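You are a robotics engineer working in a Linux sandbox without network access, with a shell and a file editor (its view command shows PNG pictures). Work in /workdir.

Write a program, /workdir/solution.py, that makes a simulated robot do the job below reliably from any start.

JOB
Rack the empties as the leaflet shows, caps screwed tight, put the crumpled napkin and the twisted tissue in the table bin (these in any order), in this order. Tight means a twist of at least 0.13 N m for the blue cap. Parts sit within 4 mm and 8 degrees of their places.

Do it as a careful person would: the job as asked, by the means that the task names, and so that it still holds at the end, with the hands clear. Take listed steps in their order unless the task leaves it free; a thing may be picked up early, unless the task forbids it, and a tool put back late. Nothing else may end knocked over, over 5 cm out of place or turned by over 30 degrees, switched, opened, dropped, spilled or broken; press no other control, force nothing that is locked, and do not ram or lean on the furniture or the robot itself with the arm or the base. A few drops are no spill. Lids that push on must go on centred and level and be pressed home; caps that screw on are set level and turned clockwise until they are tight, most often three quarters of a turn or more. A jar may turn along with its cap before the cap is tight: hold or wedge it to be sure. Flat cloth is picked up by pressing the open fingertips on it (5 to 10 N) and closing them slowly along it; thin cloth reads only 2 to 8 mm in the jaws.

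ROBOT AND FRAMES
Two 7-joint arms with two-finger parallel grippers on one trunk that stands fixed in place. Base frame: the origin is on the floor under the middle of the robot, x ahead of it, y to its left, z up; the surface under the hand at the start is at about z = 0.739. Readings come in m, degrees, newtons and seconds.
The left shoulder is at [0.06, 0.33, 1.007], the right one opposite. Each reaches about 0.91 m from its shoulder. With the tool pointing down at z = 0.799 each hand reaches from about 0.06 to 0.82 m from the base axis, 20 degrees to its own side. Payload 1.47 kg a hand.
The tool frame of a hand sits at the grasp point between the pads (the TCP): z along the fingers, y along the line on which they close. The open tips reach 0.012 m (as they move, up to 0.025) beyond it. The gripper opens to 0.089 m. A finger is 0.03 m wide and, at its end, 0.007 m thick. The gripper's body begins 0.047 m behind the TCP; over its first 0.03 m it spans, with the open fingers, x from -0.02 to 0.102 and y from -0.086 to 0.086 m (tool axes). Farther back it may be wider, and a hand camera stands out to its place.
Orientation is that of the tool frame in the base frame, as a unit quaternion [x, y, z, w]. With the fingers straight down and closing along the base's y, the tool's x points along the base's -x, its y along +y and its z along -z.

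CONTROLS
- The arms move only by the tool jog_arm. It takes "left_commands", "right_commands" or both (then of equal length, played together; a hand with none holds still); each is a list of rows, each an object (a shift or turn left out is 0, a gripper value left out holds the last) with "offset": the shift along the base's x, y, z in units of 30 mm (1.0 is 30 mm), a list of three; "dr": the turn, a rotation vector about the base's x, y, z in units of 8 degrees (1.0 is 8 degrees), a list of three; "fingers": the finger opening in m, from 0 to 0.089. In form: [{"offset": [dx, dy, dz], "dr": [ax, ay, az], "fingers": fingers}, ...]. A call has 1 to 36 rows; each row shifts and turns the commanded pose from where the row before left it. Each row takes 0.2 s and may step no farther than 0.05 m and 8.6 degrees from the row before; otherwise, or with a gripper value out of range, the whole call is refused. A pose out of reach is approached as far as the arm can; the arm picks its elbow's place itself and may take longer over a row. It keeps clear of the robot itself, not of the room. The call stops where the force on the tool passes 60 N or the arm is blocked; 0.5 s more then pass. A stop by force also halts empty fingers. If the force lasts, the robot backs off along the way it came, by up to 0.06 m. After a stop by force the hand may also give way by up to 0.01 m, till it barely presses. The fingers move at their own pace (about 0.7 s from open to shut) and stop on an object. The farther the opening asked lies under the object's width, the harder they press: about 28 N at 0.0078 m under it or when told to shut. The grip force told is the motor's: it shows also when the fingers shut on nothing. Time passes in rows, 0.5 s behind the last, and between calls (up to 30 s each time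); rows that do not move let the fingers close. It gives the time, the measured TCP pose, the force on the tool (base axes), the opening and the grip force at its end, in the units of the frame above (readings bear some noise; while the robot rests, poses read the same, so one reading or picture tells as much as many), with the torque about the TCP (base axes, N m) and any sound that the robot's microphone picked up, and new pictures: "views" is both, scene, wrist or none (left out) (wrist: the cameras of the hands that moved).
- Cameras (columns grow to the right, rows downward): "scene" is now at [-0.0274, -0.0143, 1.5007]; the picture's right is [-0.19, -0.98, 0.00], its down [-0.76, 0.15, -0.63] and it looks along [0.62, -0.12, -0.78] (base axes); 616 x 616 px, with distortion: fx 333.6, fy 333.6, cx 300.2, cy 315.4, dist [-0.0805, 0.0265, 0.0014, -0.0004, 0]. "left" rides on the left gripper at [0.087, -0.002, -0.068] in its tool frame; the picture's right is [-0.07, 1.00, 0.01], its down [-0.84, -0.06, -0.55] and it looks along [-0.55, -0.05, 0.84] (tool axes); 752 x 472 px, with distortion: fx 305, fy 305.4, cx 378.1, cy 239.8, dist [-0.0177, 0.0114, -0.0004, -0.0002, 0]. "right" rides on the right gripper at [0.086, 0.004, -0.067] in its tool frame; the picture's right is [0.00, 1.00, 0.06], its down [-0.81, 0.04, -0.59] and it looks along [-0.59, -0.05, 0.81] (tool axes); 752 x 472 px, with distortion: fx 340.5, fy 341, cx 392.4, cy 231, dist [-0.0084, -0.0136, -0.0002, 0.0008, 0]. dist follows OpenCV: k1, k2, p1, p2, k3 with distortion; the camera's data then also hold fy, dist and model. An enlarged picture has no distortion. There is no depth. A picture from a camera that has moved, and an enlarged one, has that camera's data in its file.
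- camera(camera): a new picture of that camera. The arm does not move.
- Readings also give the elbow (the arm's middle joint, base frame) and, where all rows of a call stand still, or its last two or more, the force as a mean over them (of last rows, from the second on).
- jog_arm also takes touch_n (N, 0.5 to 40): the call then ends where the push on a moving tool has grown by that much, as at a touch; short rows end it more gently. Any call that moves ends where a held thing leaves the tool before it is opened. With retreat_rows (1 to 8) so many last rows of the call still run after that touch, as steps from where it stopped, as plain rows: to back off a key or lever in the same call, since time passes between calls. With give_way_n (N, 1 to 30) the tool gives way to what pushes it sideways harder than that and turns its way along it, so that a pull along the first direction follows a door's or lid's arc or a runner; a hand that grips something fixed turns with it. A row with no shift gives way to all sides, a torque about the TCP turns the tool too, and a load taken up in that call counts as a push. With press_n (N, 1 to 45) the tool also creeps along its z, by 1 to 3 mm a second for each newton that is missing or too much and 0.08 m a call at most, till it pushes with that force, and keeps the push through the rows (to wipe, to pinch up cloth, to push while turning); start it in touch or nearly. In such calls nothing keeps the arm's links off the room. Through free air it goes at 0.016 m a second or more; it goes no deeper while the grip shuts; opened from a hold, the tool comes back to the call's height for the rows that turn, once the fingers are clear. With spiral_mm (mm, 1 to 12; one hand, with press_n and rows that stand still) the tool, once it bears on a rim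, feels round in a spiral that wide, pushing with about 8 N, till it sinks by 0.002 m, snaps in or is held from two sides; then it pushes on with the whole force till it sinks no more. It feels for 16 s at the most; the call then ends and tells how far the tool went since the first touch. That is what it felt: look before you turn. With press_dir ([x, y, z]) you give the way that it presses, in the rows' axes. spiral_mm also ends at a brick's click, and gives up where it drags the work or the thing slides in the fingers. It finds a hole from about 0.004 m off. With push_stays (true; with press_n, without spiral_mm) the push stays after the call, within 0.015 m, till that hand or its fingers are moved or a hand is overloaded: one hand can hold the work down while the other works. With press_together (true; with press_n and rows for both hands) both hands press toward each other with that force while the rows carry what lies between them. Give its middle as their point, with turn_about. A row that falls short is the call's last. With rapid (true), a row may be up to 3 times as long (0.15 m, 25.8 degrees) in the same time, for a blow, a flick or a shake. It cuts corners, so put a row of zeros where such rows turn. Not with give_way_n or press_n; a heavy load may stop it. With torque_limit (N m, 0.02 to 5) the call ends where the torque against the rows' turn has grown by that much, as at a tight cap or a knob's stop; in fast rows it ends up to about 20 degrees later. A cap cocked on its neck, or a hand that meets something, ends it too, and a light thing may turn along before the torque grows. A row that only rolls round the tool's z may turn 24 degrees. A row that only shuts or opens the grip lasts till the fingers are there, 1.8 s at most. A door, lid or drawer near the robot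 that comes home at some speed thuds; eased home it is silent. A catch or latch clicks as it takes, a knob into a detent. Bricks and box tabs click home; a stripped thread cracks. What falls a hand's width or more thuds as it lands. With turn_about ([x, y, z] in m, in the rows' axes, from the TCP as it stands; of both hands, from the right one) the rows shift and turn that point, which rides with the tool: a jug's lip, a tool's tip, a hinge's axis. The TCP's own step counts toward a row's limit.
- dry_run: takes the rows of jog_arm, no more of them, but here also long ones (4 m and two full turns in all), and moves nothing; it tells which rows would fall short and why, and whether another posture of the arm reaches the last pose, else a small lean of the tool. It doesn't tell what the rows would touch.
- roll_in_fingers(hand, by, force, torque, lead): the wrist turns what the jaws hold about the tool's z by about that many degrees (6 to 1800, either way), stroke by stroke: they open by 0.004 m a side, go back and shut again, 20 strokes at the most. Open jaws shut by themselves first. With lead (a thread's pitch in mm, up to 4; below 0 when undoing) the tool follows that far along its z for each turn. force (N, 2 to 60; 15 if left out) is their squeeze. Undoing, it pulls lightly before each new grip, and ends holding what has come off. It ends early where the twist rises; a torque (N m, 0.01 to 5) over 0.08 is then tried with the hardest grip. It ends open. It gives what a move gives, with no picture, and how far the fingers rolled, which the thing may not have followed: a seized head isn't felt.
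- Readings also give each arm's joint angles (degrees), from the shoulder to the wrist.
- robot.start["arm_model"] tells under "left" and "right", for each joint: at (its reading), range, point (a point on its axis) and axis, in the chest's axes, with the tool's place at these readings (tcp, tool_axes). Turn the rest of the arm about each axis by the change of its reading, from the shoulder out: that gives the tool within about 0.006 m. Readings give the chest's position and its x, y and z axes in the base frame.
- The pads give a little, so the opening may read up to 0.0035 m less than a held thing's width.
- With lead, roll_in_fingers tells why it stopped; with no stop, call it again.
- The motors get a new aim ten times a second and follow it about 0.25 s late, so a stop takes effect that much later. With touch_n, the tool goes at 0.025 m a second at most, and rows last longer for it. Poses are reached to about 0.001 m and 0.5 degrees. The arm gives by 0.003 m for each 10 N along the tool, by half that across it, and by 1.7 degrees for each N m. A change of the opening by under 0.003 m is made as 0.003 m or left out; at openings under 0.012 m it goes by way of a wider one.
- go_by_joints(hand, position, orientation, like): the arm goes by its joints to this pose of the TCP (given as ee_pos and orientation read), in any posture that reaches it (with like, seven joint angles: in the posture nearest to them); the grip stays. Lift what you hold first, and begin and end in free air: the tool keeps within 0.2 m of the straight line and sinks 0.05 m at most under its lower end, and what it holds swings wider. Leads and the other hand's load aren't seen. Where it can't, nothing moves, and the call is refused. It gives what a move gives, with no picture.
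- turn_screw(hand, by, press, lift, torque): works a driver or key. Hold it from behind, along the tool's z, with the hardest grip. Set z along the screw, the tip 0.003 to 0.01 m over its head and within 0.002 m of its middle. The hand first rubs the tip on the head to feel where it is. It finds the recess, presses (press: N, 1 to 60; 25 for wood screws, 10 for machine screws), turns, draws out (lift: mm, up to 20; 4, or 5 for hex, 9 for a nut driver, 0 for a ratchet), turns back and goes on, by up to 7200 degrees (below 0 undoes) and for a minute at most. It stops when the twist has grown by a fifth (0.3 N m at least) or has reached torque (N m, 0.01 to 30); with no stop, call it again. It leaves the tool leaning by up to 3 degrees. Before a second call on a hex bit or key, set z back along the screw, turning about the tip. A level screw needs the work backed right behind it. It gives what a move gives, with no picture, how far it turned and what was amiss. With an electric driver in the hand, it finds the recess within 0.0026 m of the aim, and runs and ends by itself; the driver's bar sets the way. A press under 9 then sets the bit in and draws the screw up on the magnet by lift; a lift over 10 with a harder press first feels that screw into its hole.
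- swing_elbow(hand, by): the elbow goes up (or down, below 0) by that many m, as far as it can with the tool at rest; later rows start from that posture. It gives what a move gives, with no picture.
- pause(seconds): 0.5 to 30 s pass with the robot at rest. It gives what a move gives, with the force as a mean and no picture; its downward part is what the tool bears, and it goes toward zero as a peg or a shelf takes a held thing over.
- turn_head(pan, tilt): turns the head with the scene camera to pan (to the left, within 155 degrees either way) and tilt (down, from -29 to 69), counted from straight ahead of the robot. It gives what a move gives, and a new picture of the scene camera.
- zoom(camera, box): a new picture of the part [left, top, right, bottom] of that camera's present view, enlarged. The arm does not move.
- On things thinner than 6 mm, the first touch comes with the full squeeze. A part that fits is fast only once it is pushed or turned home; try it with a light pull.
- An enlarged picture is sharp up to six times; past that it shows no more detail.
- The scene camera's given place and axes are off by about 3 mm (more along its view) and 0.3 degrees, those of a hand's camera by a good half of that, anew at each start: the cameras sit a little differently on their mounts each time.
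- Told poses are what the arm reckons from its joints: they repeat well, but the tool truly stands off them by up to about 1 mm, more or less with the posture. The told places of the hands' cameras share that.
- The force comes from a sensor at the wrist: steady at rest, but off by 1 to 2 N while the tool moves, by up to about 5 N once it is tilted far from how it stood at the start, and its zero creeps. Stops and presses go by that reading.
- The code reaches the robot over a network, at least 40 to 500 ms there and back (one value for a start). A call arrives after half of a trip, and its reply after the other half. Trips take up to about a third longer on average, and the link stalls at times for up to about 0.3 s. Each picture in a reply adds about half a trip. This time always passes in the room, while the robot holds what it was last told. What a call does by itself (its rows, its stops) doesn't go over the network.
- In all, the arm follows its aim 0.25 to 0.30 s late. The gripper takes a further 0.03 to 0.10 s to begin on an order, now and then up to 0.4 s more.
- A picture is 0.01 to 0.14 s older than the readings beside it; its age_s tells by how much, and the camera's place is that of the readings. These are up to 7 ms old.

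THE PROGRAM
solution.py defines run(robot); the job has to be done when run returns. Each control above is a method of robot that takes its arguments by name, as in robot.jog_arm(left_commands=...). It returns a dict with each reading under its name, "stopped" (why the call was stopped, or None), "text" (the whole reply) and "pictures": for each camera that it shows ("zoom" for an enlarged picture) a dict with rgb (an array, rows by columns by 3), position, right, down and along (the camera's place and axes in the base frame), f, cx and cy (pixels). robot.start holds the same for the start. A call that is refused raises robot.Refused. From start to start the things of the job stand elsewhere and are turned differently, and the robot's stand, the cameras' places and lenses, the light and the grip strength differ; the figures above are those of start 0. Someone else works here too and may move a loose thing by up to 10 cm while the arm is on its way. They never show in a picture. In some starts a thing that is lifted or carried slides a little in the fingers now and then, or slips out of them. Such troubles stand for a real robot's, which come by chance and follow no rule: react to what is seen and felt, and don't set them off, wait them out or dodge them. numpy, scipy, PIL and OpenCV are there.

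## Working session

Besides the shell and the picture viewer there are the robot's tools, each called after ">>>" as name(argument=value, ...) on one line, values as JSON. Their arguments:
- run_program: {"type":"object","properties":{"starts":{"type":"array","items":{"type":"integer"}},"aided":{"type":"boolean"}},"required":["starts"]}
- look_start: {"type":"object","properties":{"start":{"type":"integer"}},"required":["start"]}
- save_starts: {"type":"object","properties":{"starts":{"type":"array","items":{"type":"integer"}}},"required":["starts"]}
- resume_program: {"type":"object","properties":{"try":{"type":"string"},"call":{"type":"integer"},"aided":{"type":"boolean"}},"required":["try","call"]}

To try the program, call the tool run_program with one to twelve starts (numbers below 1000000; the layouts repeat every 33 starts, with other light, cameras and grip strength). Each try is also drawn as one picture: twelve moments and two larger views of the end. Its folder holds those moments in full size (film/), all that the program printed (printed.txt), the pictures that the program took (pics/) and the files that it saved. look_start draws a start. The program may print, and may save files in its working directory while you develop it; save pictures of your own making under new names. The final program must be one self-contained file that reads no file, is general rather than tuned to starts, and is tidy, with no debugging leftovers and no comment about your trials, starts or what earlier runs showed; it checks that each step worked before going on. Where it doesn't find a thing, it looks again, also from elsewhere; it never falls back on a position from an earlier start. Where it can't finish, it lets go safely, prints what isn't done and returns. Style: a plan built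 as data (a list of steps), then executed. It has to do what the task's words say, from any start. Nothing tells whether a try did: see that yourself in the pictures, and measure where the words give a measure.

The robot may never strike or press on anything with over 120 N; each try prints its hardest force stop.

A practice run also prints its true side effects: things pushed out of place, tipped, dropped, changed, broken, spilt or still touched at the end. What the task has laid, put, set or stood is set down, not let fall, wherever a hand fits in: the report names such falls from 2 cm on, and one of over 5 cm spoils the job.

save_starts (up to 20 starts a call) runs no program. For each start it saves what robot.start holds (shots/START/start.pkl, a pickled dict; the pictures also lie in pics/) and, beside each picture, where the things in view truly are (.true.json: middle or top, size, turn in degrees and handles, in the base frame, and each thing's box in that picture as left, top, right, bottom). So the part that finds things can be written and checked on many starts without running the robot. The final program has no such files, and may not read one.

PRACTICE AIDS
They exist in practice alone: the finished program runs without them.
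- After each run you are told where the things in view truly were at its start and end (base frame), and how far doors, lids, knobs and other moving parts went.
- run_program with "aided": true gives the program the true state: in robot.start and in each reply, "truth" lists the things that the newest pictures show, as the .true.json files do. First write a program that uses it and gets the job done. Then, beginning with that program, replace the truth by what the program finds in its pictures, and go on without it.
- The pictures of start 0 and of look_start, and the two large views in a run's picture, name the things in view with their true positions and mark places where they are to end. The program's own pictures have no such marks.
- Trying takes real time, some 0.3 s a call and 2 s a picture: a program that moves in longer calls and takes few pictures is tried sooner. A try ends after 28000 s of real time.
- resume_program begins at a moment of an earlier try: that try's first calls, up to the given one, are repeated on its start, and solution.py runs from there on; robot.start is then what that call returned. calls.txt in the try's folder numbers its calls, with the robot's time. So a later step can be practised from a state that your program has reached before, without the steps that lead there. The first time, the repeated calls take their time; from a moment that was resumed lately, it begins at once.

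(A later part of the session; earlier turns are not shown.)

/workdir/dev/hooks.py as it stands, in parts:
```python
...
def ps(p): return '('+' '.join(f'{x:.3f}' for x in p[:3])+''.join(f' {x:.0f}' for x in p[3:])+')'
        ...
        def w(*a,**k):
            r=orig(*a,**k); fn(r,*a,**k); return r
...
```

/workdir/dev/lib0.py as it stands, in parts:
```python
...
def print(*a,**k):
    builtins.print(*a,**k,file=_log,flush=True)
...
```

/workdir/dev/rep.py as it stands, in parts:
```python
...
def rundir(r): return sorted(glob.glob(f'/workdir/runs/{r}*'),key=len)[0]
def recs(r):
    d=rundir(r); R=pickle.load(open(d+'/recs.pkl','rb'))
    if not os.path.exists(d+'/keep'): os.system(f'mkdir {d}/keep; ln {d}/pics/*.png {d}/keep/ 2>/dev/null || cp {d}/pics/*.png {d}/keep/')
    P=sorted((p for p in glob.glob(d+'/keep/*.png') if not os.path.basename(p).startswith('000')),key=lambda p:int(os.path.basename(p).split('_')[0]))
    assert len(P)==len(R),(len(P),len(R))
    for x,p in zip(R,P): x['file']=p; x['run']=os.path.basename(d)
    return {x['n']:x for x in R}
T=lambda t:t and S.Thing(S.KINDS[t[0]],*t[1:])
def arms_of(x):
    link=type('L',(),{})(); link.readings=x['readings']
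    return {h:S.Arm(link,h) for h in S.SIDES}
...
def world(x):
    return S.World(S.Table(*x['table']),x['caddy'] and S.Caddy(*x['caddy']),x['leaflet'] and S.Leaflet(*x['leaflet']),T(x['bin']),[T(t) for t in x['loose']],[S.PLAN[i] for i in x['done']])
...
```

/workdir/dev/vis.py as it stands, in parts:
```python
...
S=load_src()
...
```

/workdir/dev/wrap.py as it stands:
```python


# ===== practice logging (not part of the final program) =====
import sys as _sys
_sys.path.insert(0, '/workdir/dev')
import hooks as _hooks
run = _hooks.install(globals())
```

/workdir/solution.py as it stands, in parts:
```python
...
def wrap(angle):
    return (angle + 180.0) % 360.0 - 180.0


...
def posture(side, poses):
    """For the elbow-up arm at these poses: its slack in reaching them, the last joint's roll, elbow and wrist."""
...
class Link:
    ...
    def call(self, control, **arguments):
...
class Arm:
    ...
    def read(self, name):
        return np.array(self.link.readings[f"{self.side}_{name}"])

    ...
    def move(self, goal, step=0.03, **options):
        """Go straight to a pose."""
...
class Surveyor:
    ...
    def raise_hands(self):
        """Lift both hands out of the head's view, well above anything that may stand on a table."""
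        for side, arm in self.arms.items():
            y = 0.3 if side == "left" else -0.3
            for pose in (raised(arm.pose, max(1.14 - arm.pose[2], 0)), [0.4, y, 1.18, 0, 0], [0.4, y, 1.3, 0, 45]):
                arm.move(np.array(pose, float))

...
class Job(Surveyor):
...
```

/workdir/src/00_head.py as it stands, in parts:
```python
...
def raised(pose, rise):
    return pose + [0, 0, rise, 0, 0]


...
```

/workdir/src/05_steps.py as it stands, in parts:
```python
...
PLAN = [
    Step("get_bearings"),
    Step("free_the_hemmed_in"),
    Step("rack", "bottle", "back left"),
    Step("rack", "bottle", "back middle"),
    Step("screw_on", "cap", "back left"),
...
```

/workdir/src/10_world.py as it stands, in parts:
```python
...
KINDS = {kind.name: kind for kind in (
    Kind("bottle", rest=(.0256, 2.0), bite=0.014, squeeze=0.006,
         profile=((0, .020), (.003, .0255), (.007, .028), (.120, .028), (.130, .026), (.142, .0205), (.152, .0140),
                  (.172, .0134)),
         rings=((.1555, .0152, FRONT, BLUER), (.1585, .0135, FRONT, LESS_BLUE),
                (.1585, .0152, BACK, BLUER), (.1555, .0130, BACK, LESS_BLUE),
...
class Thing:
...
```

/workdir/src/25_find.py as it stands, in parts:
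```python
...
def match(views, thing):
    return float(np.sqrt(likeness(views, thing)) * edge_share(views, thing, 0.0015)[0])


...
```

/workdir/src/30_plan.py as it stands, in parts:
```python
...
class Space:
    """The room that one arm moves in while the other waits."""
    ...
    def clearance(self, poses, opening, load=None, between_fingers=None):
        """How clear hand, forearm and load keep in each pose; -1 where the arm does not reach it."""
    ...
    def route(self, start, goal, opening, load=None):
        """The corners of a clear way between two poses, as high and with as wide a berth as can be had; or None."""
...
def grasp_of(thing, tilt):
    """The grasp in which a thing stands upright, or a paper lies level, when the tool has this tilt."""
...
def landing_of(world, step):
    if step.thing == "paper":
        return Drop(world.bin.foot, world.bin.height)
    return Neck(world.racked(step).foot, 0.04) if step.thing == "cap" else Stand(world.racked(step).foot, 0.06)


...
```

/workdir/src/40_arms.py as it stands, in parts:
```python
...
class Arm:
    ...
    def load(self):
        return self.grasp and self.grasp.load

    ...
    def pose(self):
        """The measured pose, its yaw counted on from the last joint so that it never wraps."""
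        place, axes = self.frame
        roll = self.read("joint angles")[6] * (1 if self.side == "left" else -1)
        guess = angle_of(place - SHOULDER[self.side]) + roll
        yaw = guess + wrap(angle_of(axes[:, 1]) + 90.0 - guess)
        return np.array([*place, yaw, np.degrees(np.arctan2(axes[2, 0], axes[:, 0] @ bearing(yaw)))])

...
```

```bash
cd /workdir && sed -n '/Done: screw on cap (back left)/,$p' runs/019_start38/log.txt | cut -c1-170 | head -70
```

```text
[185] >> Done: screw on cap (back left)
[185]   transfer right cap tilt 16.0 pick(0.511 -0.018 0.766 20 16) -> Neck(0.742 -0.132 0.908)
[189]   near cap q=0.83 err[1.2 1.3 -0.8] tilt 0/0.0 moved [0.1 0.7]
[191]   near cap q=0.84 err[1.8 0.9 -0.8] tilt 0/0.0 moved [0.6 -0.4]
[192]   grip 22.0 -> 34.0 27.5N
[194]   load cap q=0.76 err[1.6 1.0 0.3] tilt 0/0.4 dfoot [0.5 -0.2 -0.4]
[195] >> screw on cap (back middle): stopped in row 4 (right hand): the held thing left the tool; the commanded pose is now the measured one
[208]   caddy q=0.97 err[-0.4 0.7 -0.8] yaw -0.0 s 1.045/1.048
[208]   search cap (0.545 -0.005 0.743)  1.05
[208]   survey {'thorough': False} missing {} 
[208]   transfer right cap tilt 16.0 pick(0.542 -0.007 0.766 30 16) -> Neck(0.742 -0.132 0.908)
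[212]   near cap q=0.80 at(0.546 -0.004 0.743) moved [0.5 1.1]
[214]   near cap q=0.84 at(0.546 -0.005 0.743) moved [0.2 -0.7]
[215]   grip 22.1 -> 34.0 27.4N
[217]   load cap q=0.79 err[-0.7 0.6 -0.8] tilt 180/0.5 dfoot [0.3 0.0 0.6]
[220]   load cap q=0.75 err[0.4 1.2 -0.0] tilt 180/1.0 dfoot [0.3 -0.2 0.6]
[220]   near neck q=0.79 err[0.2 1.1 -0.5] tilt 0/0.0 moved [0.6 0.1]
[225]   down short 17.6
[226]   load cap q=0.76 err[0.8 0.7 -0.9] tilt 178/0.4 dfoot [0.3 0.1 -0.2]
[228]   load cap q=0.77 err[0.0 1.0 -1.1] tilt 179/1.3 dfoot [0.3 0.1 -0.2]
[228]   near neck q=0.78 err[0.6 0.9 -0.5] tilt 0/0.0 moved [1.0 -0.1]
[232]   down short 18.2
[233]   load cap q=0.74 err[0.9 1.4 -0.3] tilt 178/0.7 dfoot [0.1 -0.2 -0.3]
[235]   load cap q=0.75 err[0.6 0.7 -0.9] tilt 177/0.6 dfoot [0.3 0.1 0.3]
[235]   near neck q=0.79 err[0.7 0.7 -0.5] tilt 0/0.0 moved [1.1 -0.3]
[240]   down short 18.7
[241]   load cap q=0.71 err[0.6 1.4 0.0] tilt 177/0.2 dfoot [0.1 0.1 -0.2]
[243]   load cap q=0.76 err[0.3 1.2 -0.2] tilt 177/0.4 dfoot [0.2 0.2 -0.3]
[243]   near neck q=0.80 err[0.8 0.6 -0.5] tilt 0/0.0 moved [1.2 -0.4]
[247]   down short 19.0
[248]   load cap q=0.73 err[0.9 1.2 0.4] tilt 176/0.1 dfoot [-0.0 -0.1 -0.2]
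[250]   load cap q=0.76 err[0.3 1.5 -0.1] tilt 177/0.5 dfoot [0.2 -0.1 -0.3]
[250]   near neck q=0.79 err[0.5 0.4 -0.5] tilt 0/0.0 moved [0.9 -0.6]
[254]   down short 19.5
[255]   load cap q=0.74 err[0.1 1.3 0.2] tilt 176/0.1 dfoot [0.0 0.1 0.4]
[257]   load cap q=0.74 err[0.6 1.7 -0.2] tilt 176/0.6 dfoot [0.1 -0.1 -0.2]
[257]   near neck q=0.79 err[0.7 0.7 -0.5] tilt 0/0.0 moved [1.1 -0.3]
[260]   down short 19.3
[261]   load cap q=0.73 err[1.0 0.7 0.6] tilt 176/0.1 dfoot [-0.1 0.2 -0.2]
[263]   load cap q=0.74 err[0.9 1.7 -0.0] tilt 176/0.1 dfoot [0.1 -0.2 0.1]
[263]   near neck q=0.79 err[0.8 0.5 -0.5] tilt 0/0.0 moved [1.2 -0.5]
[266]   down short 19.6
[267]   load cap q=0.75 err[0.7 1.4 -0.3] tilt 176/0.2 dfoot [-0.0 0.0 0.0]
[269]   load cap q=0.74 err[0.5 1.1 0.4] tilt 176/0.4 dfoot [0.2 -0.1 0.5]
[269]   near neck q=0.80 err[0.9 0.9 -0.5] tilt 0/0.0 moved [1.3 -0.1]
[274]   down short 18.8
[275]   load cap q=0.74 err[0.5 1.2 0.4] tilt 176/0.8 dfoot [-0.1 -0.1 -0.5]
[276] >> screw on cap (back middle): it does not go all the way down
[277]   load cap q=0.76 err[0.5 1.0 -1.9] tilt 176/0.3 dfoot [0.0 0.2 -1.4]
[280]   load cap q=0.79 err[1.8 0.3 1.3] tilt 176/0.4 dfoot [0.3 0.0 0.5]
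[285]   down short 6.6
[315]   caddy q=0.98 err[-0.2 0.4 -0.8] yaw -0.0 s 1.045/1.048
[315]   survey {'thorough': True} missing {} 
[315]   transfer right cap tilt 16.0 pick(0.461 -0.182 0.766 -20 16) -> Neck(0.742 -0.132 0.908)
[319]   near cap q=0.82 at(0.466 -0.185 0.743) moved [1.2 -1.2]
[323]   near cap q=0.83 at(0.465 -0.184 0.743) moved [-0.5 0.1]
[324]   grip 22.1 -> 33.2 28.0N
[326]   load cap q=0.78 err[0.4 0.5 -0.1] tilt 180/1.0 dfoot [0.4 0.3 0.1]
[329]   load cap q=0.77 err[1.2 0.5 -0.6] tilt 179/0.9 dfoot [0.2 -0.0 0.4]
[329]   near neck q=0.79 err[0.7 0.6 -0.5] tilt 0/0.0 moved [0.9 -0.1]
[333]   down short 18.2
[334]   load cap q=0.74 err[0.4 1.0 -0.7] tilt 179/1.1 dfoot [0.3 0.0 0.1]
[336]   load cap q=0.77 err[1.0 0.6 -0.1] tilt 178/1.2 dfoot [0.2 -0.2 -0.2]
[336]   near neck q=0.79 err[0.7 0.5 -0.5] tilt 0/0.0 moved [0.9 -0.2]
[341]   down short 18.5
[342]   load cap q=0.75 err[0.7 1.4 -0.2] tilt 178/0.7 dfoot [0.2 -0.2 -0.1]
[344]   load cap q=0.75 err[0.5 0.9 -0.2] tilt 177/0.5 dfoot [0.2 -0.0 -0.4]
[344]   near neck q=0.79 err[0.7 0.4 -0.5] tilt 0/0.0 moved [0.9 -0.3]
[348]   down short 19.5
[349]   load cap q=0.74 err[0.8 0.9 0.5] tilt 177/0.2 dfoot [0.1 -0.0 0.2]
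```

```bash
cd /workdir && for r in 37 39; do echo == $r; grep -B3 -A7 -E ">> [a-z]" runs/019_start$r/log.txt | cut -c1-150; done; echo; grep -B4 -A1 "left the tool" runs/019_start3[78]/moves.txt -h | cut -c1-150
```

```text
== 37
[122]   near cap q=0.84 err[-0.2 1.1 -0.8] tilt 0/0.0 moved [-1.6 0.4]
[125]   !!NEW blue cap (0.655 -0.031 0.748) 0 89
[125]   near cap q=0.15 err[35.1 90.9 -0.8] tilt 0/0.0 moved [-5.7 -8.2]
[125] >> screw on cap (back left): the cap is not where it was
[137]   caddy q=0.97 (0.678 -0.221 0.740) -27.6 1.002
[137]   search cap (0.657 -0.031 0.747)  1.03
[137]   survey {'thorough': False} missing {} cup2 can0 pap10 pap1 cap1 gla3 gla2 cap2
[137]   transfer right cap tilt 16.0 pick(0.531 -0.168 0.771 -10 16) -> Neck(0.760 -0.162 0.905)
[142]   near cap q=0.84 err[-0.1 0.4 -0.8] tilt 0/0.0 moved [-0.9 -0.3]
[144]   near cap q=0.82 err[-0.0 1.0 -0.8] tilt 0/0.0 moved [0.0 0.7]
[145]   grip 20.6 -> 32.4 27.8N
--
[267]   near glass q=0.76 err[-0.3 0.1 -0.3] tilt 0/0.0 moved [-2.4 -1.1]
[270]   near glass q=0.74 err[-0.3 -0.2 -0.3] tilt 0/0.0 moved [0.0 -0.3]
[271]   grip 55.0 -> 56.9 18.9N
[272] >> rack glass (front left): stopped in row 3 (right hand): the held thing left the tool; the commanded pose is now the measured one
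[284]   caddy q=0.97 (0.678 -0.221 0.740) -27.7 1.002
[284]   search glass (0.555 0.130 0.784)  0.58
[284]   survey {'thorough': False} missing {} cup1 pap9 pap1 gla3 gla3
[284]   transfer right glass tilt 0.0 pick(0.555 0.130 0.825 40 0) -> Stand(0.686 -0.123 0.746)
[288]   near glass q=0.76 err[-0.2 0.2 -0.2] tilt 0/0.0 moved [-2.2 -1.4]
[291]   near glass q=0.71 err[-0.5 0.1 -0.2] tilt 0/0.0 moved [-0.4 -0.1]
[292]   grip 55.1 -> 56.6 18.4N
== 39
[77]   load bottle q=0.36 err[1.8 0.9 0.3] tilt 2/0.4 dfoot [0.2 -1.5 0.3]
[79]   load bottle q=0.36 err[1.9 0.9 -0.0] tilt 1/0.2 dfoot [-0.4 1.3 -0.3]
[79]   caddy q=0.37 err[0.4 0.3 -0.8] yaw -0.3 s 0.952/0.952
[79] >> rack bottle (back left): the caddy is not where it was
[80]   load bottle q=0.35 err[1.9 0.6 -0.1] tilt 1/0.4 dfoot [-0.3 0.6 -0.2]
[86]   load bottle q=0.47 err[0.3 -0.5 -0.1] tilt 1/0.4 dfoot [-0.4 -1.3 -0.7]
[89]   down short 4.4
[95]   !!NEW drained bottle (0.514 0.148 0.817) 0 50
[102]   caddy q=0.98 (0.678 0.114 0.735) -19.3 0.952
[102]   survey {'thorough': False} missing {} cup1 can0 bot0 pap7 pap1 cap1 cap1 gla0 gla1 bot0
[102]   transfer left bottle tilt 8.0 pick(0.512 0.149 0.911 -20 8) -> Stand(0.747 0.181 0.741)

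[270] camera {'camera': 'right'}
[270]   near glass q=0.74 err[-0.3 -0.2 -0.3] tilt 0/0.0 moved [0.0 -0.3]
[271] 547.3 r 1r  (0.552 0.131 0.824 40 8) F [0.1, -0.2, 0.4] T [0.01, 0.03, 0.01] w 0.0569 18.9 q [33, 44, 14, 81, -14, 49, 11]  
[271]   grip 55.0 -> 56.9 18.9N
[272] 549.0 r 3r  (0.552 0.131 0.885 40 8) F [0.2, 0.2, 0.1] T [-0.02, 0.05, 0.0] w 0.0542 0.1 q [33, 40, 15, 78, -12, 56, 10] stopped in row 3 (right
[272] >> rack glass (front left): stopped in row 3 (right hand): the held thing left the tool; the commanded pose is now the measured one
[273] 550.3 r 1r  (0.552 0.131 0.885 40 8) F [0.3, 0.1, 0.1] T [-0.02, 0.05, 0.0] w 0.0764 0.1 q [33, 40, 15, 78, -12, 56, 10]  
--
[192]   grip 22.0 -> 34.0 27.5N
[193] 344.9 r 2r  (0.511 -0.018 0.810 20 16) F [0.3, -0.6, -0.1] T [0.1, 0.03, 0.04] w 0.034 27.9 q [28, 20, 6, 125, -18, 20, 30]  
[194] camera {'camera': 'right'}
[194]   load cap q=0.76 err[1.6 1.0 0.3] tilt 0/0.4 dfoot [0.5 -0.2 -0.4]
[195] 346.9 r 6r  (0.511 -0.017 0.921 20 16) F [0.3, -0.1, -0.1] T [0.02, 0.02, 0.01] w 0.0221 0.0 q [26, 8, 10, 120, -10, 36, 23] stopped in row 4 (r
[195] >> screw on cap (back middle): stopped in row 4 (right hand): the held thing left the tool; the commanded pose is now the measured one
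[196] 348.2 r 3r  (0.511 -0.017 0.986 20 16) F [0.1, -0.2, -0.1] T [0.04, -0.01, 0.02] w 0.0221 0.1 q [26, 4, 11, 115, -7, 46, 21]  
```

```bash
cd /workdir && grep -B7 -A3 -E ">> [a-z]" runs/019_start36/moves.txt | sed -E 's/F \[[^]]*\] T \[[^]]*\]//' | cut -c1-170
```

```text
[76] 174.5 r 19r  (0.408 -0.296 1.301 6 51)  w 0.0394 0.0 q [6, -52, 0, 126, -1, 55, 0]  
[77] 175.9 l 1r  (0.409 0.314 1.300 -3 43)  w 0.0772 0.1 q [29, -48, -11, 117, -20, 68, 16]  
[78] 181.8 l 20r  (0.395 -0.167 0.994 -90 43)  w 0.0772 0.0 q [164, -16, -108, 120, 30, 23, -65]  
[79] 183.3 l swing_elbow  (0.395 -0.168 0.994 -90 43)  w 0.0772 0.0 q [173, -12, -119, 119, 40, 25, -71]  
[80] 185.4 l 6r  (0.457 -0.257 0.995 -91 43)  w 0.0772 0.1 q [176, -70, -91, 89, -64, 46, -9]  left hand out of reach, approached as far as the arm can: row 4 (row 4: joi
[81] 186.8 l 3r  (0.456 -0.257 0.995 -91 43)  w 0.0772 0.0 q [176, -70, -92, 89, -64, 46, -9]  left hand out of reach, approached as far as the arm can: row 1 (row 1: joi
[82] 188.0 l 3r  (0.456 -0.257 0.995 -91 43)  w 0.0772 0.0 q [176, -70, -92, 89, -64, 46, -9]  left hand out of reach, approached as far as the arm can: row 1 (row 1: joi
[82] >> rack bottle (back middle): the left arm fell short of its aim
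[83] 193.5 l 22r  (0.409 0.315 1.300 -2 43)  w 0.0772 0.1 q [81, -61, -22, 113, -57, 95, 42]  
[84] 195.8 l swing_elbow  (0.410 0.314 1.300 -2 43)  w 0.0772 0.0 q [8, -46, -2, 118, -4, 65, 3]  
[85] 197.2 l 1r  (0.410 0.315 1.300 -2 43)  w 0.0885 0.0 q [8, -46, -2, 118, -4, 65, 3]  
--
[113] 256.0 l 11r {'touch_n': 4.0} (0.479 -0.164 0.856 -150 -65)  w 0.0562 9.3 q [74, 52, -9, 76, -58, 78, -54]  
[114] 258.1 l 10r {'touch_n': 3.0} (0.480 -0.163 0.854 -150 -65)  w 0.0562 9.1 q [75, 52, -9, 76, -59, 78, -54] stopped in row 5 (left hand): the force on the tool change
[114]   down short 7.6
[115] 259.5 l 1r  (0.479 -0.163 0.854 -150 -65)  w 0.069 0.0 q [75, 52, -9, 76, -59, 78, -54]  
[116] 261.0 l 3r  (0.479 -0.163 0.915 -150 -65)  w 0.069 0.1 q [75, 46, -9, 76, -59, 80, -59]  
[116]   transfer left bottle tilt 8.0 pick(0.491 -0.153 0.938 -70 8) -> Stand(0.660 0.097 0.751)
[117] 263.5 l 1r  (0.479 -0.163 0.915 -150 -65)  w 0.0472 0.0 q [75, 47, -9, 76, -59, 80, -59]  
[117] >> rack bottle (back middle): there is no clear way for the left arm
[118] 277.9 l 3r  (0.479 -0.163 0.995 -150 -65)  w 0.0472 0.1 q [75, 41, -9, 74, -58, 84, -66]  
[119] 279.9 l 5r  (0.396 -0.066 0.993 -150 -65)  w 0.0472 0.0 q [80, 18, -7, 107, -61, 85, -54]  
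[120] 283.8 l 14r  (0.385 0.165 1.053 -70 -17)  w 0.0472 0.1 q [56, -12, -20, 113, -13, 92, -32]  
--
[274] camera {'camera': 'left'}
[274]   near can q=0.89 err[-0.4 0.4 -1.6] tilt 0/0.0 moved [-0.7 -0.2]
[275] 625.2 l 1r  (0.530 0.319 0.880 -0 16)  w 0.055 15.9 q [8, -2, -7, 140, -2, 25, 3]  
[275]   grip 49.7 -> 55.0 15.9N
[276] 626.8 l 3r  (0.530 0.319 0.944 -0 16)  w 0.055 15.6 q [8, -9, -7, 136, -2, 37, 3]  
[277] camera {'camera': 'left'}
[277]   load can q=0.79 err[-0.5 -0.2 -2.0] tilt 0/0.1 dfoot [-0.5 0.2 0.4]
[277] >> rack can (back right): there is no clear way for the left arm
[278] camera {'camera': 'left'}
[278]   load can q=0.79 err[-0.6 -0.1 -2.4] tilt 0/0.1 dfoot [-0.1 -0.0 0.3]
[279] 648.2 l 7r  (0.530 0.318 1.144 -0 16)  w 0.055 15.9 q [8, -14, -6, 107, -2, 71, 3]  
```

```bash
cd /workdir/dev && cat > /tmp/a.py <<'E'
import sys; sys.path.insert(0,'/workdir/dev')
from rep import *
for r in ('018_start0','018_start9','019_start34','019_start35','019_start36','019_start37','019_start38','019_start39'):
    R=pickle.load(open(rundir(r)+'/recs.pkl','rb'))
    ts=[t for x in R for t in x['truth'] or [] if t['name']=='table bin']
    a=[t['size'] for t in ts if 'centre' in t][:1]; b=[t['size'] for t in ts if 'top' in t][:1]
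    bs=[x['bin'][3] for x in R if x['bin']]
    u=[bs[0]]+[b for a,b in zip(bs,bs[1:]) if (a!=b).any()]
    print(r,a,b,[np.round(b*[.13,.14],4).tolist() for b in u[:2]])
E
python3 /tmp/a.py; python3 rep.py 019_start35 343 ; grep -c . ../runs/019_start35/calls.txt; ls ../runs/019_start35 ../runs/019_start35/film
```

```text
018_start0 [[0.148, 0.148, 0.127]] [[0.09, 0.09]] [[0.1285, 0.1443], [0.1284, 0.1444]]
018_start9 [[0.136, 0.136, 0.124]] [[0.083, 0.083]] [[0.1262, 0.1362], [0.1245, 0.137]]
019_start34 [[0.143, 0.143, 0.129]] [[0.087, 0.087]] [[0.1278, 0.1444], [0.1278, 0.1452]]
019_start35 [[0.139, 0.139, 0.132]] [[0.085, 0.085]] [[0.13, 0.141], [0.1292, 0.1405]]
019_start36 [[0.139, 0.139, 0.137]] [[0.085, 0.085]] [[0.1343, 0.1404], [0.1349, 0.1402]]
019_start37 [[0.135, 0.135, 0.13]] [[0.082, 0.082]] [[0.1314, 0.1353], [0.1312, 0.1359]]
019_start38 [[0.148, 0.148, 0.14]] [] [[0.1412, 0.1477], [0.1387, 0.1504]]
019_start39 [[0.142, 0.142, 0.121]] [[0.086, 0.086]] [[0.1232, 0.1425], [0.1205, 0.1451]]
491
../runs/019_start35:
calls.txt
film
film.png
keep
log.txt
moves.txt
pics
printed.txt
recs.pkl
solution.py

../runs/019_start35/film:
00_0s.png
01_48s.png
02_91s.png
03_127s.png
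04_190s.png
05_271s.png
06_339s.png
07_472s.png
08_653s.png
09_801s.png
10_855s.png
11_907s.png
```

View /workdir/out/a.png

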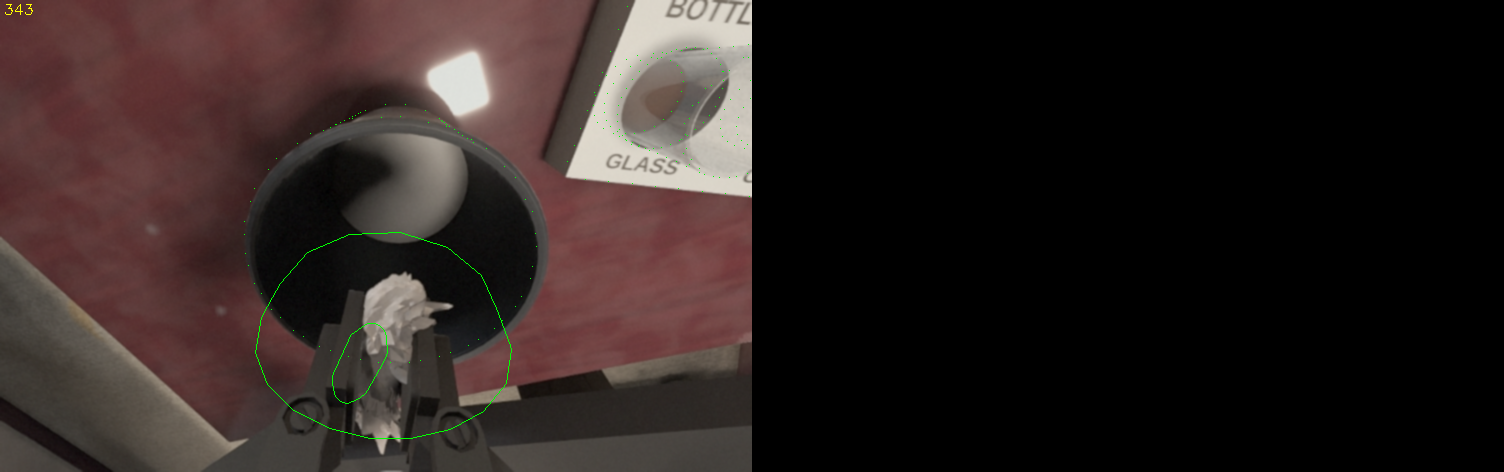

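```bash
cd /workdir
cat > /tmp/a.py <<'E'
import re,glob,sys
sys.path.insert(0,'/workdir/dev')
from rep import *
for f in sorted(glob.glob('/workdir/runs/01[89]*/moves.txt')):
    prev={}
    print(f.split('/')[-2])
    for l in open(f):
        m=re.match(r'\[(\d+)\] \S+ ([lr]) (\S+) .*?\(([-\d. ]+)\) F.* q \[(.*?)\]',l)
        if not m: continue
        n,h,k,p,q=m.groups(); q=eval(q); p=np.array(p.split(),float)
        fl=abs(q[2])>75
        if h in prev and fl!=prev[h][0]:
            print('  ',n,h,k,'FLIP' if fl else 'heal',prev[h][1][:3],'->',q[:3],ps(prev[h][2]),ps(p))
        prev[h]=fl,q,p
E
python3 /tmp/a.py
```

```text
018_start0
   35 r 16r FLIP (-27, -50, 8) -> (-129, -42, 121) (0.406 -0.390 1.300 -10 47) (0.655 -0.200 0.962 -80 -0)
018_start35
018_start9
   34 r 19r FLIP (13, -55, 1) -> (-91, -44, 127) (0.398 -0.242 1.301 14 56) (0.591 0.129 0.930 -0 45)
   115 r 17r heal (-137, 57, 168) -> (-22, 40, 52) (0.399 -0.242 1.300 15 56) (0.611 -0.200 0.852 92 -15)
019_start34
019_start35
019_start36
   78 l 20r FLIP (29, -48, -11) -> (164, -16, -108) (0.409 0.314 1.300 -3 43) (0.395 -0.167 0.994 -90 43)
   83 l 22r heal (176, -70, -92) -> (81, -61, -22) (0.456 -0.257 0.995 -91 43) (0.409 0.315 1.300 -2 43)
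019_start37
   355 l 14r FLIP (39, -58, -10) -> (132, -25, -115) (0.393 0.220 1.300 -19 58) (0.630 0.220 0.989 -55 16)
   399 l 17r heal (175, -55, -122) -> (70, -64, -18) (0.738 0.067 0.989 -20 15) (0.393 0.221 1.299 -18 58)
019_start38
019_start39
   34 r 19r FLIP (11, -55, 1) -> (-109, -56, 132) (0.399 -0.248 1.301 13 56) (0.626 0.133 0.949 -20 30)
```

```bash
cd /workdir && mkdir -p dev/exp && cat > dev/mkexp <<'E'
#!/bin/bash
# dev/mkexp NAME : src + dev/exp/NAME.py (defines run) + logging hooks
cd /workdir; cat src/*.py dev/exp/$1.py dev/wrap.py > solution.py; python3 -m py_compile solution.py; rm -rf __pycache__
E
chmod +x dev/mkexp; cat > dev/exp/flip.py <<'E'


def run(robot):
    job = Job(robot)
    job.raise_hands()
    cases = [("left", (0.409, 0.314, 1.300, -3, 43), (0.395, -0.167, 1.02, -90, 43)),
             ("left", (0.393, 0.220, 1.300, -19, 58), (0.630, 0.220, 1.02, -55, 16)),
             ("right", (0.399, -0.248, 1.301, 13, 56), (0.626, 0.133, 0.99, -20, 30)),
             ("right", (0.406, -0.390, 1.300, -10, 47), (0.655, -0.200, 0.99, -80, 0))]
    for side, a, b in cases:
        arm, a, b = job.arms[side], np.array(a), np.array(b)
        def q(): return np.round(arm.read("joint angles")).astype(int).tolist(), round(float(np.linalg.norm(arm.read("elbow") - posture(side, arm.pose)[2])), 3)
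        def swing(): job.link.call("swing_elbow", hand=side, by=0.2)
        for name, n, sw in (("one", 1, 0), ("three", 3, 0), ("six", 6, 0), ("three+swing", 3, 1)):
            arm.move(a); swing()
            print(side, name, "from", q())
            for k in range(n):
                arm.move(a + (b - a) * (k + 1) / n)
                s = q()
                if sw: swing()
                print("    ", s, q() if sw else "")
        arm.move(a); swing()
        arm.move(np.array([0.4, 0.35 if side == "left" else -0.35, 1.3, 0, 45]))
E
dev/mkexp flip
```

```text
(no output)
```

>>> run_program(starts=[39], aided=true)

```text
start 39: the program ran to its end; ended at 233 s after 114 calls; force stops 0; side effects: none; picture: runs/020_start39/film.png
truly, at the start (base frame, m): drained bottle middle [0.827, -0.21, 0.817], turned -83.0 degrees; drained bottle middle [0.589, -0.251, 0.76], turned 176.0 degrees; drained can middle [0.747, -0.129, 0.799], turned 95.0 degrees; used tumbler middle [0.662, 0.471, 0.777], turned 73.0 degrees; used tumbler middle [0.528, -0.055, 0.777], turned -115.0 degrees; paper cup middle [0.705, -0.228, 0.77], turned -87.0 degrees; blue cap middle [0.504, 0.056, 0.743], turned -142.0 degrees; blue cap middle [0.463, 0.207, 0.743], turned 17.0 degrees; crumpled napkin middle [0.465, 0.46, 0.749]; twisted tissue middle [0.511, 0.344, 0.747]; clearing caddy middle [0.678, 0.114, 0.755], turned -109.0 degrees; table bin middle [0.679, 0.351, 0.796], turned 175.0 degrees
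truly, at the end (base frame, m): drained bottle middle [0.827, -0.21, 0.817], turned -83.0 degrees; drained bottle middle [0.589, -0.251, 0.76], turned 176.0 degrees; drained can middle [0.747, -0.129, 0.799], turned 95.0 degrees; used tumbler middle [0.662, 0.471, 0.777], turned 73.0 degrees; used tumbler middle [0.528, -0.055, 0.777], turned -115.0 degrees; paper cup middle [0.705, -0.228, 0.77], turned -87.0 degrees; blue cap middle [0.504, 0.056, 0.743], turned -142.0 degrees; blue cap middle [0.463, 0.207, 0.743], turned 17.0 degrees; crumpled napkin middle [0.465, 0.46, 0.749]; twisted tissue middle [0.511, 0.344, 0.747]
-56, 1, 133, 4, 46, -4], 0.008)
     ([21, -49, -5, 133, 5, 45, -11], 0.032) 
     ([25, -39, -11, 130, 6, 46, -20], 0.052) 
     ([30, -28, -18, 125, 9, 49, -30], 0.052) 
     ([33, -16, -24, 118, 13, 52, -40], 0.034) 
     ([34, -2, -27, 108, 18, 57, -50], 0.003) 
     ([31, 13, -27, 97, 20, 63, -58], 0.024) 
left three+swing from ([17, -56, 0, 133, 2, 45, -2], 0.004)
     ([27, -39, -13, 130, 5, 46, -19], 0.057) ([27, -39, -13, 130, 5, 46, -19], 0.056)
     ([36, -16, -26, 118, 13, 52, -40], 0.037) ([36, -16, -26, 118, 13, 52, -40], 0.037)
     ([34, 13, -30, 97, 21, 62, -59], 0.027) ([34, 13, -30, 97, 21, 62, -59], 0.027)
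right one from ([11, -56, 2, 132, 2, 48, -1], 0.013)
     ([28, 56, 49, 48, -68, 85, 83], 0.054) 
right three from ([10, -55, 2, 131, 3, 49, -2], 0.013)
     ([-5, -36, 30, 128, -2, 41, 26], 0.111) 
     ([-65, -13, 102, 105, -21, 47, 60], 0.057) 
     ([-111, -56, 130, 51, 14, 69, 58], 0.063) 
right six from ([10, -55, 2, 131, 4, 48, -2], 0.017)
     ([4, -47, 15, 132, 3, 43, 10], 0.088) 
     ([-5, -36, 30, 128, -1, 41, 25], 0.112) 
     ([-19, -24, 50, 119, -10, 42, 44], 0.096) 
     ([-68, -13, 104, 104, -20, 48, 59], 0.057) 
     ([-92, -35, 122, 85, 2, 53, 54], 0.097) 
     ([-111, -55, 131, 51, 14, 69, 58], 0.063) 
right three+swing from ([10, -56, 2, 132, 3, 48, -2], 0.016)
     ([-5, -37, 30, 128, -1, 40, 26], 0.111) ([23, -31, 9, 127, -26, 44, 43], 0.031)
     ([20, 5, 25, 102, -40, 55, 71], 0.009) ([20, 5, 25, 102, -40, 55, 71], 0.008)
     ([38, 49, 21, 50, -46, 76, 79], 0.024) ([38, 49, 20, 50, -45, 76, 79], 0.023)
right one from ([10, -50, -8, 122, -18, 62, 14], 0.072)
     ([2, 28, 14, 76, -7, 76, 96], 0.02) 
right three from ([9, -50, -8, 122, -16, 62, 13], 0.068)
     ([-1, -26, 9, 114, -17, 68, 44], 0.026) 
     ([-2, 2, 17, 96, -16, 77, 74], 0.003) 
     ([1, 28, 16, 76, -8, 77, 97], 0.022) 
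right six from ([8, -50, -8, 122, -15, 62, 12], 0.067)
     ([2, -39, 2, 120, -16, 64, 28], 0.008) 
     ([-2, -26, 10, 115, -17, 68, 44], 0.029) 
     ([-4, -12, 16, 106, -17, 73, 60], 0.017) 
     ([-4, 2, 18, 96, -16, 77, 74], 0.004) 
     ([-2, 16, 18, 85, -13, 79, 86], 0.018) 
     ([0, 28, 17, 76, -8, 76, 97], 0.024) 
right three+swing from ([7, -50, -8, 122, -15, 62, 12], 0.063)
     ([-3, -26, 10, 114, -16, 68, 43], 0.03) ([-3, -26, 10, 115, -16, 68, 43], 0.03)
     ([-5, 3, 19, 95, -16, 77, 74], 0.004) ([-5, 3, 19, 95, -16, 77, 74], 0.004)
     ([-1, 28, 18, 76, -9, 77, 97], 0.025) ([-1, 28, 18, 76, -9, 76, 97], 0.025)
```

```bash
cd /workdir/dev && grep -n "transfer" ../runs/019_start36/log.txt | cut -c1-150; cat > /tmp/a.py <<'E'
import sys,time; sys.path.insert(0,'/workdir/dev')
from rep import *
R=recs('019_start36'); x=R[277]; w=world(x); a=arms_of(x)['left']; load=T(x['loads']['left'])
sp=S.Space(w,'left'); g=S.grasp_of(S.Thing(S.KINDS['can'],np.array([.53,.319,w.level]),S.UP,load.scale),16.); g.load=load
L=S.landing_of(w,S.PLAN[6]); p,m=L.pose(sp,g); goal=S.raised(p,L.rise); print(ps(a.pose),ps(goal),m,sp.clearance(np.array([a.pose,goal]),a.opening,load),S.posture('left',goal)[0])
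for dz in (0,.03,.06,.09,.12,.15): print(dz,sp.clearance(S.raised(goal,dz)[None],a.opening,load),S.posture('left',S.raised(goal,dz))[0])
t=time.time(); print(sp.route(a.pose,goal,a.opening,load),time.time()-t)
E
python3 /tmp/a.py; cat top.py | head -40
```

```text
10:[54]   transfer right bottle tilt 16.0 pick(0.660 -0.273 0.938 10 16) -> Stand(0.583 0.154 0.751)
22:[75]   transfer left bottle tilt -65.0 pick(0.495 -0.315 0.782 -90 25) -> Stand(0.492 -0.155 0.744)
29:[94]   transfer left bottle tilt -65.0 pick(0.495 -0.315 0.782 -90 25) -> Stand(0.492 -0.155 0.744)
36:[116]   transfer left bottle tilt 8.0 pick(0.491 -0.153 0.938 -70 8) -> Stand(0.660 0.097 0.751)
41:[148]   transfer left bottle tilt 8.0 pick(0.487 -0.157 0.938 -80 8) -> Stand(0.660 0.097 0.751)
53:[167]   transfer left cap tilt 0.0 pick(0.457 -0.018 0.773 -40 0) -> Neck(0.582 0.154 0.920)
73:[216]   transfer left cap tilt 0.0 pick(0.395 0.142 0.773 -90 0) -> Neck(0.659 0.097 0.920)
93:[268]   transfer left can tilt 16.0 pick(0.530 0.319 0.881 0 16) -> Stand(0.736 0.039 0.751)
105:[299]   transfer left can tilt 16.0 pick(0.454 -0.083 0.881 -50 16) -> Stand(0.737 0.040 0.751)
117:[318]   transfer right glass tilt 16.0 pick(0.660 -0.191 0.834 10 16) -> Stand(0.530 0.083 0.751)
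129:[342]   transfer right glass tilt 24.0 pick(0.832 -0.293 0.834 0 24) -> Stand(0.607 0.026 0.751)
141:[367]   transfer right cup tilt 8.0 pick(0.394 0.214 0.820 60 8) -> Stand(0.683 -0.032 0.751)
153:[390]   transfer left paper tilt 0.0 pick(0.414 0.369 0.772 -36 0) -> Drop(0.686 0.301 0.744)
157:[409]   transfer left paper tilt 0.0 pick(0.456 0.254 0.772 55 0) -> Drop(0.685 0.302 0.744)
(0.530 0.319 0.944 -0 16) (0.734 0.040 0.946 -20 16) -0.000902223805646264 [0.03   0.0238] 0.019092505116273806
0 [0.0238] 0.019092505116273806
0.03 [0.03] 0.010784707918556125
0.06 [0.03] 0.001158328142830678
0.09 [0.03] -0.009727218278970717
0.12 [-1.] -0.021809106280417656
0.15 [-1.] -0.0350230881752438
None 15.807157039642334
from vis import *
def top(w,extra=(),size=620):
    im=np.full((size,size*3//2,3),255,np.uint8); k=size/1.0
    f=lambda P:np.stack([size*.75-P[...,1]*k,size-(P[...,0]-0.0)*k],-1).astype(np.int32)
    cv2.polylines(im,[f(w.table.point([-1,-1,1,1],[-1,1,1,-1]))],True,(0,0,128),1)
    for b in w.bodies():
        cv2.polylines(im,[cv2.convexHull(f(b.skin()))],True,(0,0,0),1)
        if hasattr(b,'kind'): cv2.putText(im,b.kind.name[:3],tuple(f(b.middle).tolist()),0,.4,(200,0,0))
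    for s in S.SHOULDER.values(): cv2.circle(im,tuple(f(s).tolist()),8,(0,150,0),-1)
    for P in extra: cv2.polylines(im,[cv2.convexHull(f(P))],True,(0,150,0),1)
    return im
if __name__=='__main__':
    from t_plan import world
    cv2.imwrite('/workdir/out/a.png',np.hstack([top(world(int(L)),size=420) for L in sys.argv[1:]]))
```

```bash
cd /workdir/dev && python3 rep.py 019_start39 77 79 && cp ../out/a.png ../out/b.png && python3 rep.py 019_start34 185 66 && python3 -c "
import cv2,numpy as np
cv2.imwrite('/workdir/out/a.png',np.vstack([cv2.imread('/workdir/out/b.png'),cv2.imread('/workdir/out/a.png')]))"; sed -n 8,20p ../runs/019_start39/log.txt | cut -c1-150
```

```text
[52] >> Done: get bearings
[52] >> Done: free the hemmed in
[52]   transfer right bottle tilt 48.0 pick(0.814 -0.207 0.909 -10 48) -> Stand(0.747 0.181 0.741)
[56]   near bottle q=0.67 err[0.1 0.2 0.1] tilt 0/0.0 moved [-0.2 -0.1]
[58]   near bottle q=0.65 err[0.4 0.1 0.1] tilt 0/0.0 moved [0.3 -0.1]
[59]   grip 20.4 -> 25.2 11.7N
[61]   load bottle q=0.57 err[0.6 -0.5 0.3] tilt 0/0.8 dfoot [1.6 0.9 1.5]
[67]   load bottle q=0.35 err[1.7 1.1 0.3] tilt 1/0.4 dfoot [0.9 -0.7 0.9]
[67]   caddy q=0.42 err[0.3 0.7 -0.8] yaw -0.3 s 0.952/0.952
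[69]   down short 24.1
[70]   load bottle q=0.34 err[1.6 0.6 -0.2] tilt 2/0.4 dfoot [-0.6 0.3 -0.6]
[72]   load bottle q=0.35 err[1.5 -0.0 -0.3] tilt 2/0.8 dfoot [-0.2 0.8 -0.2]
[72]   caddy q=0.46 err[0.3 0.3 -0.8] yaw -0.3 s 0.952/0.952
```

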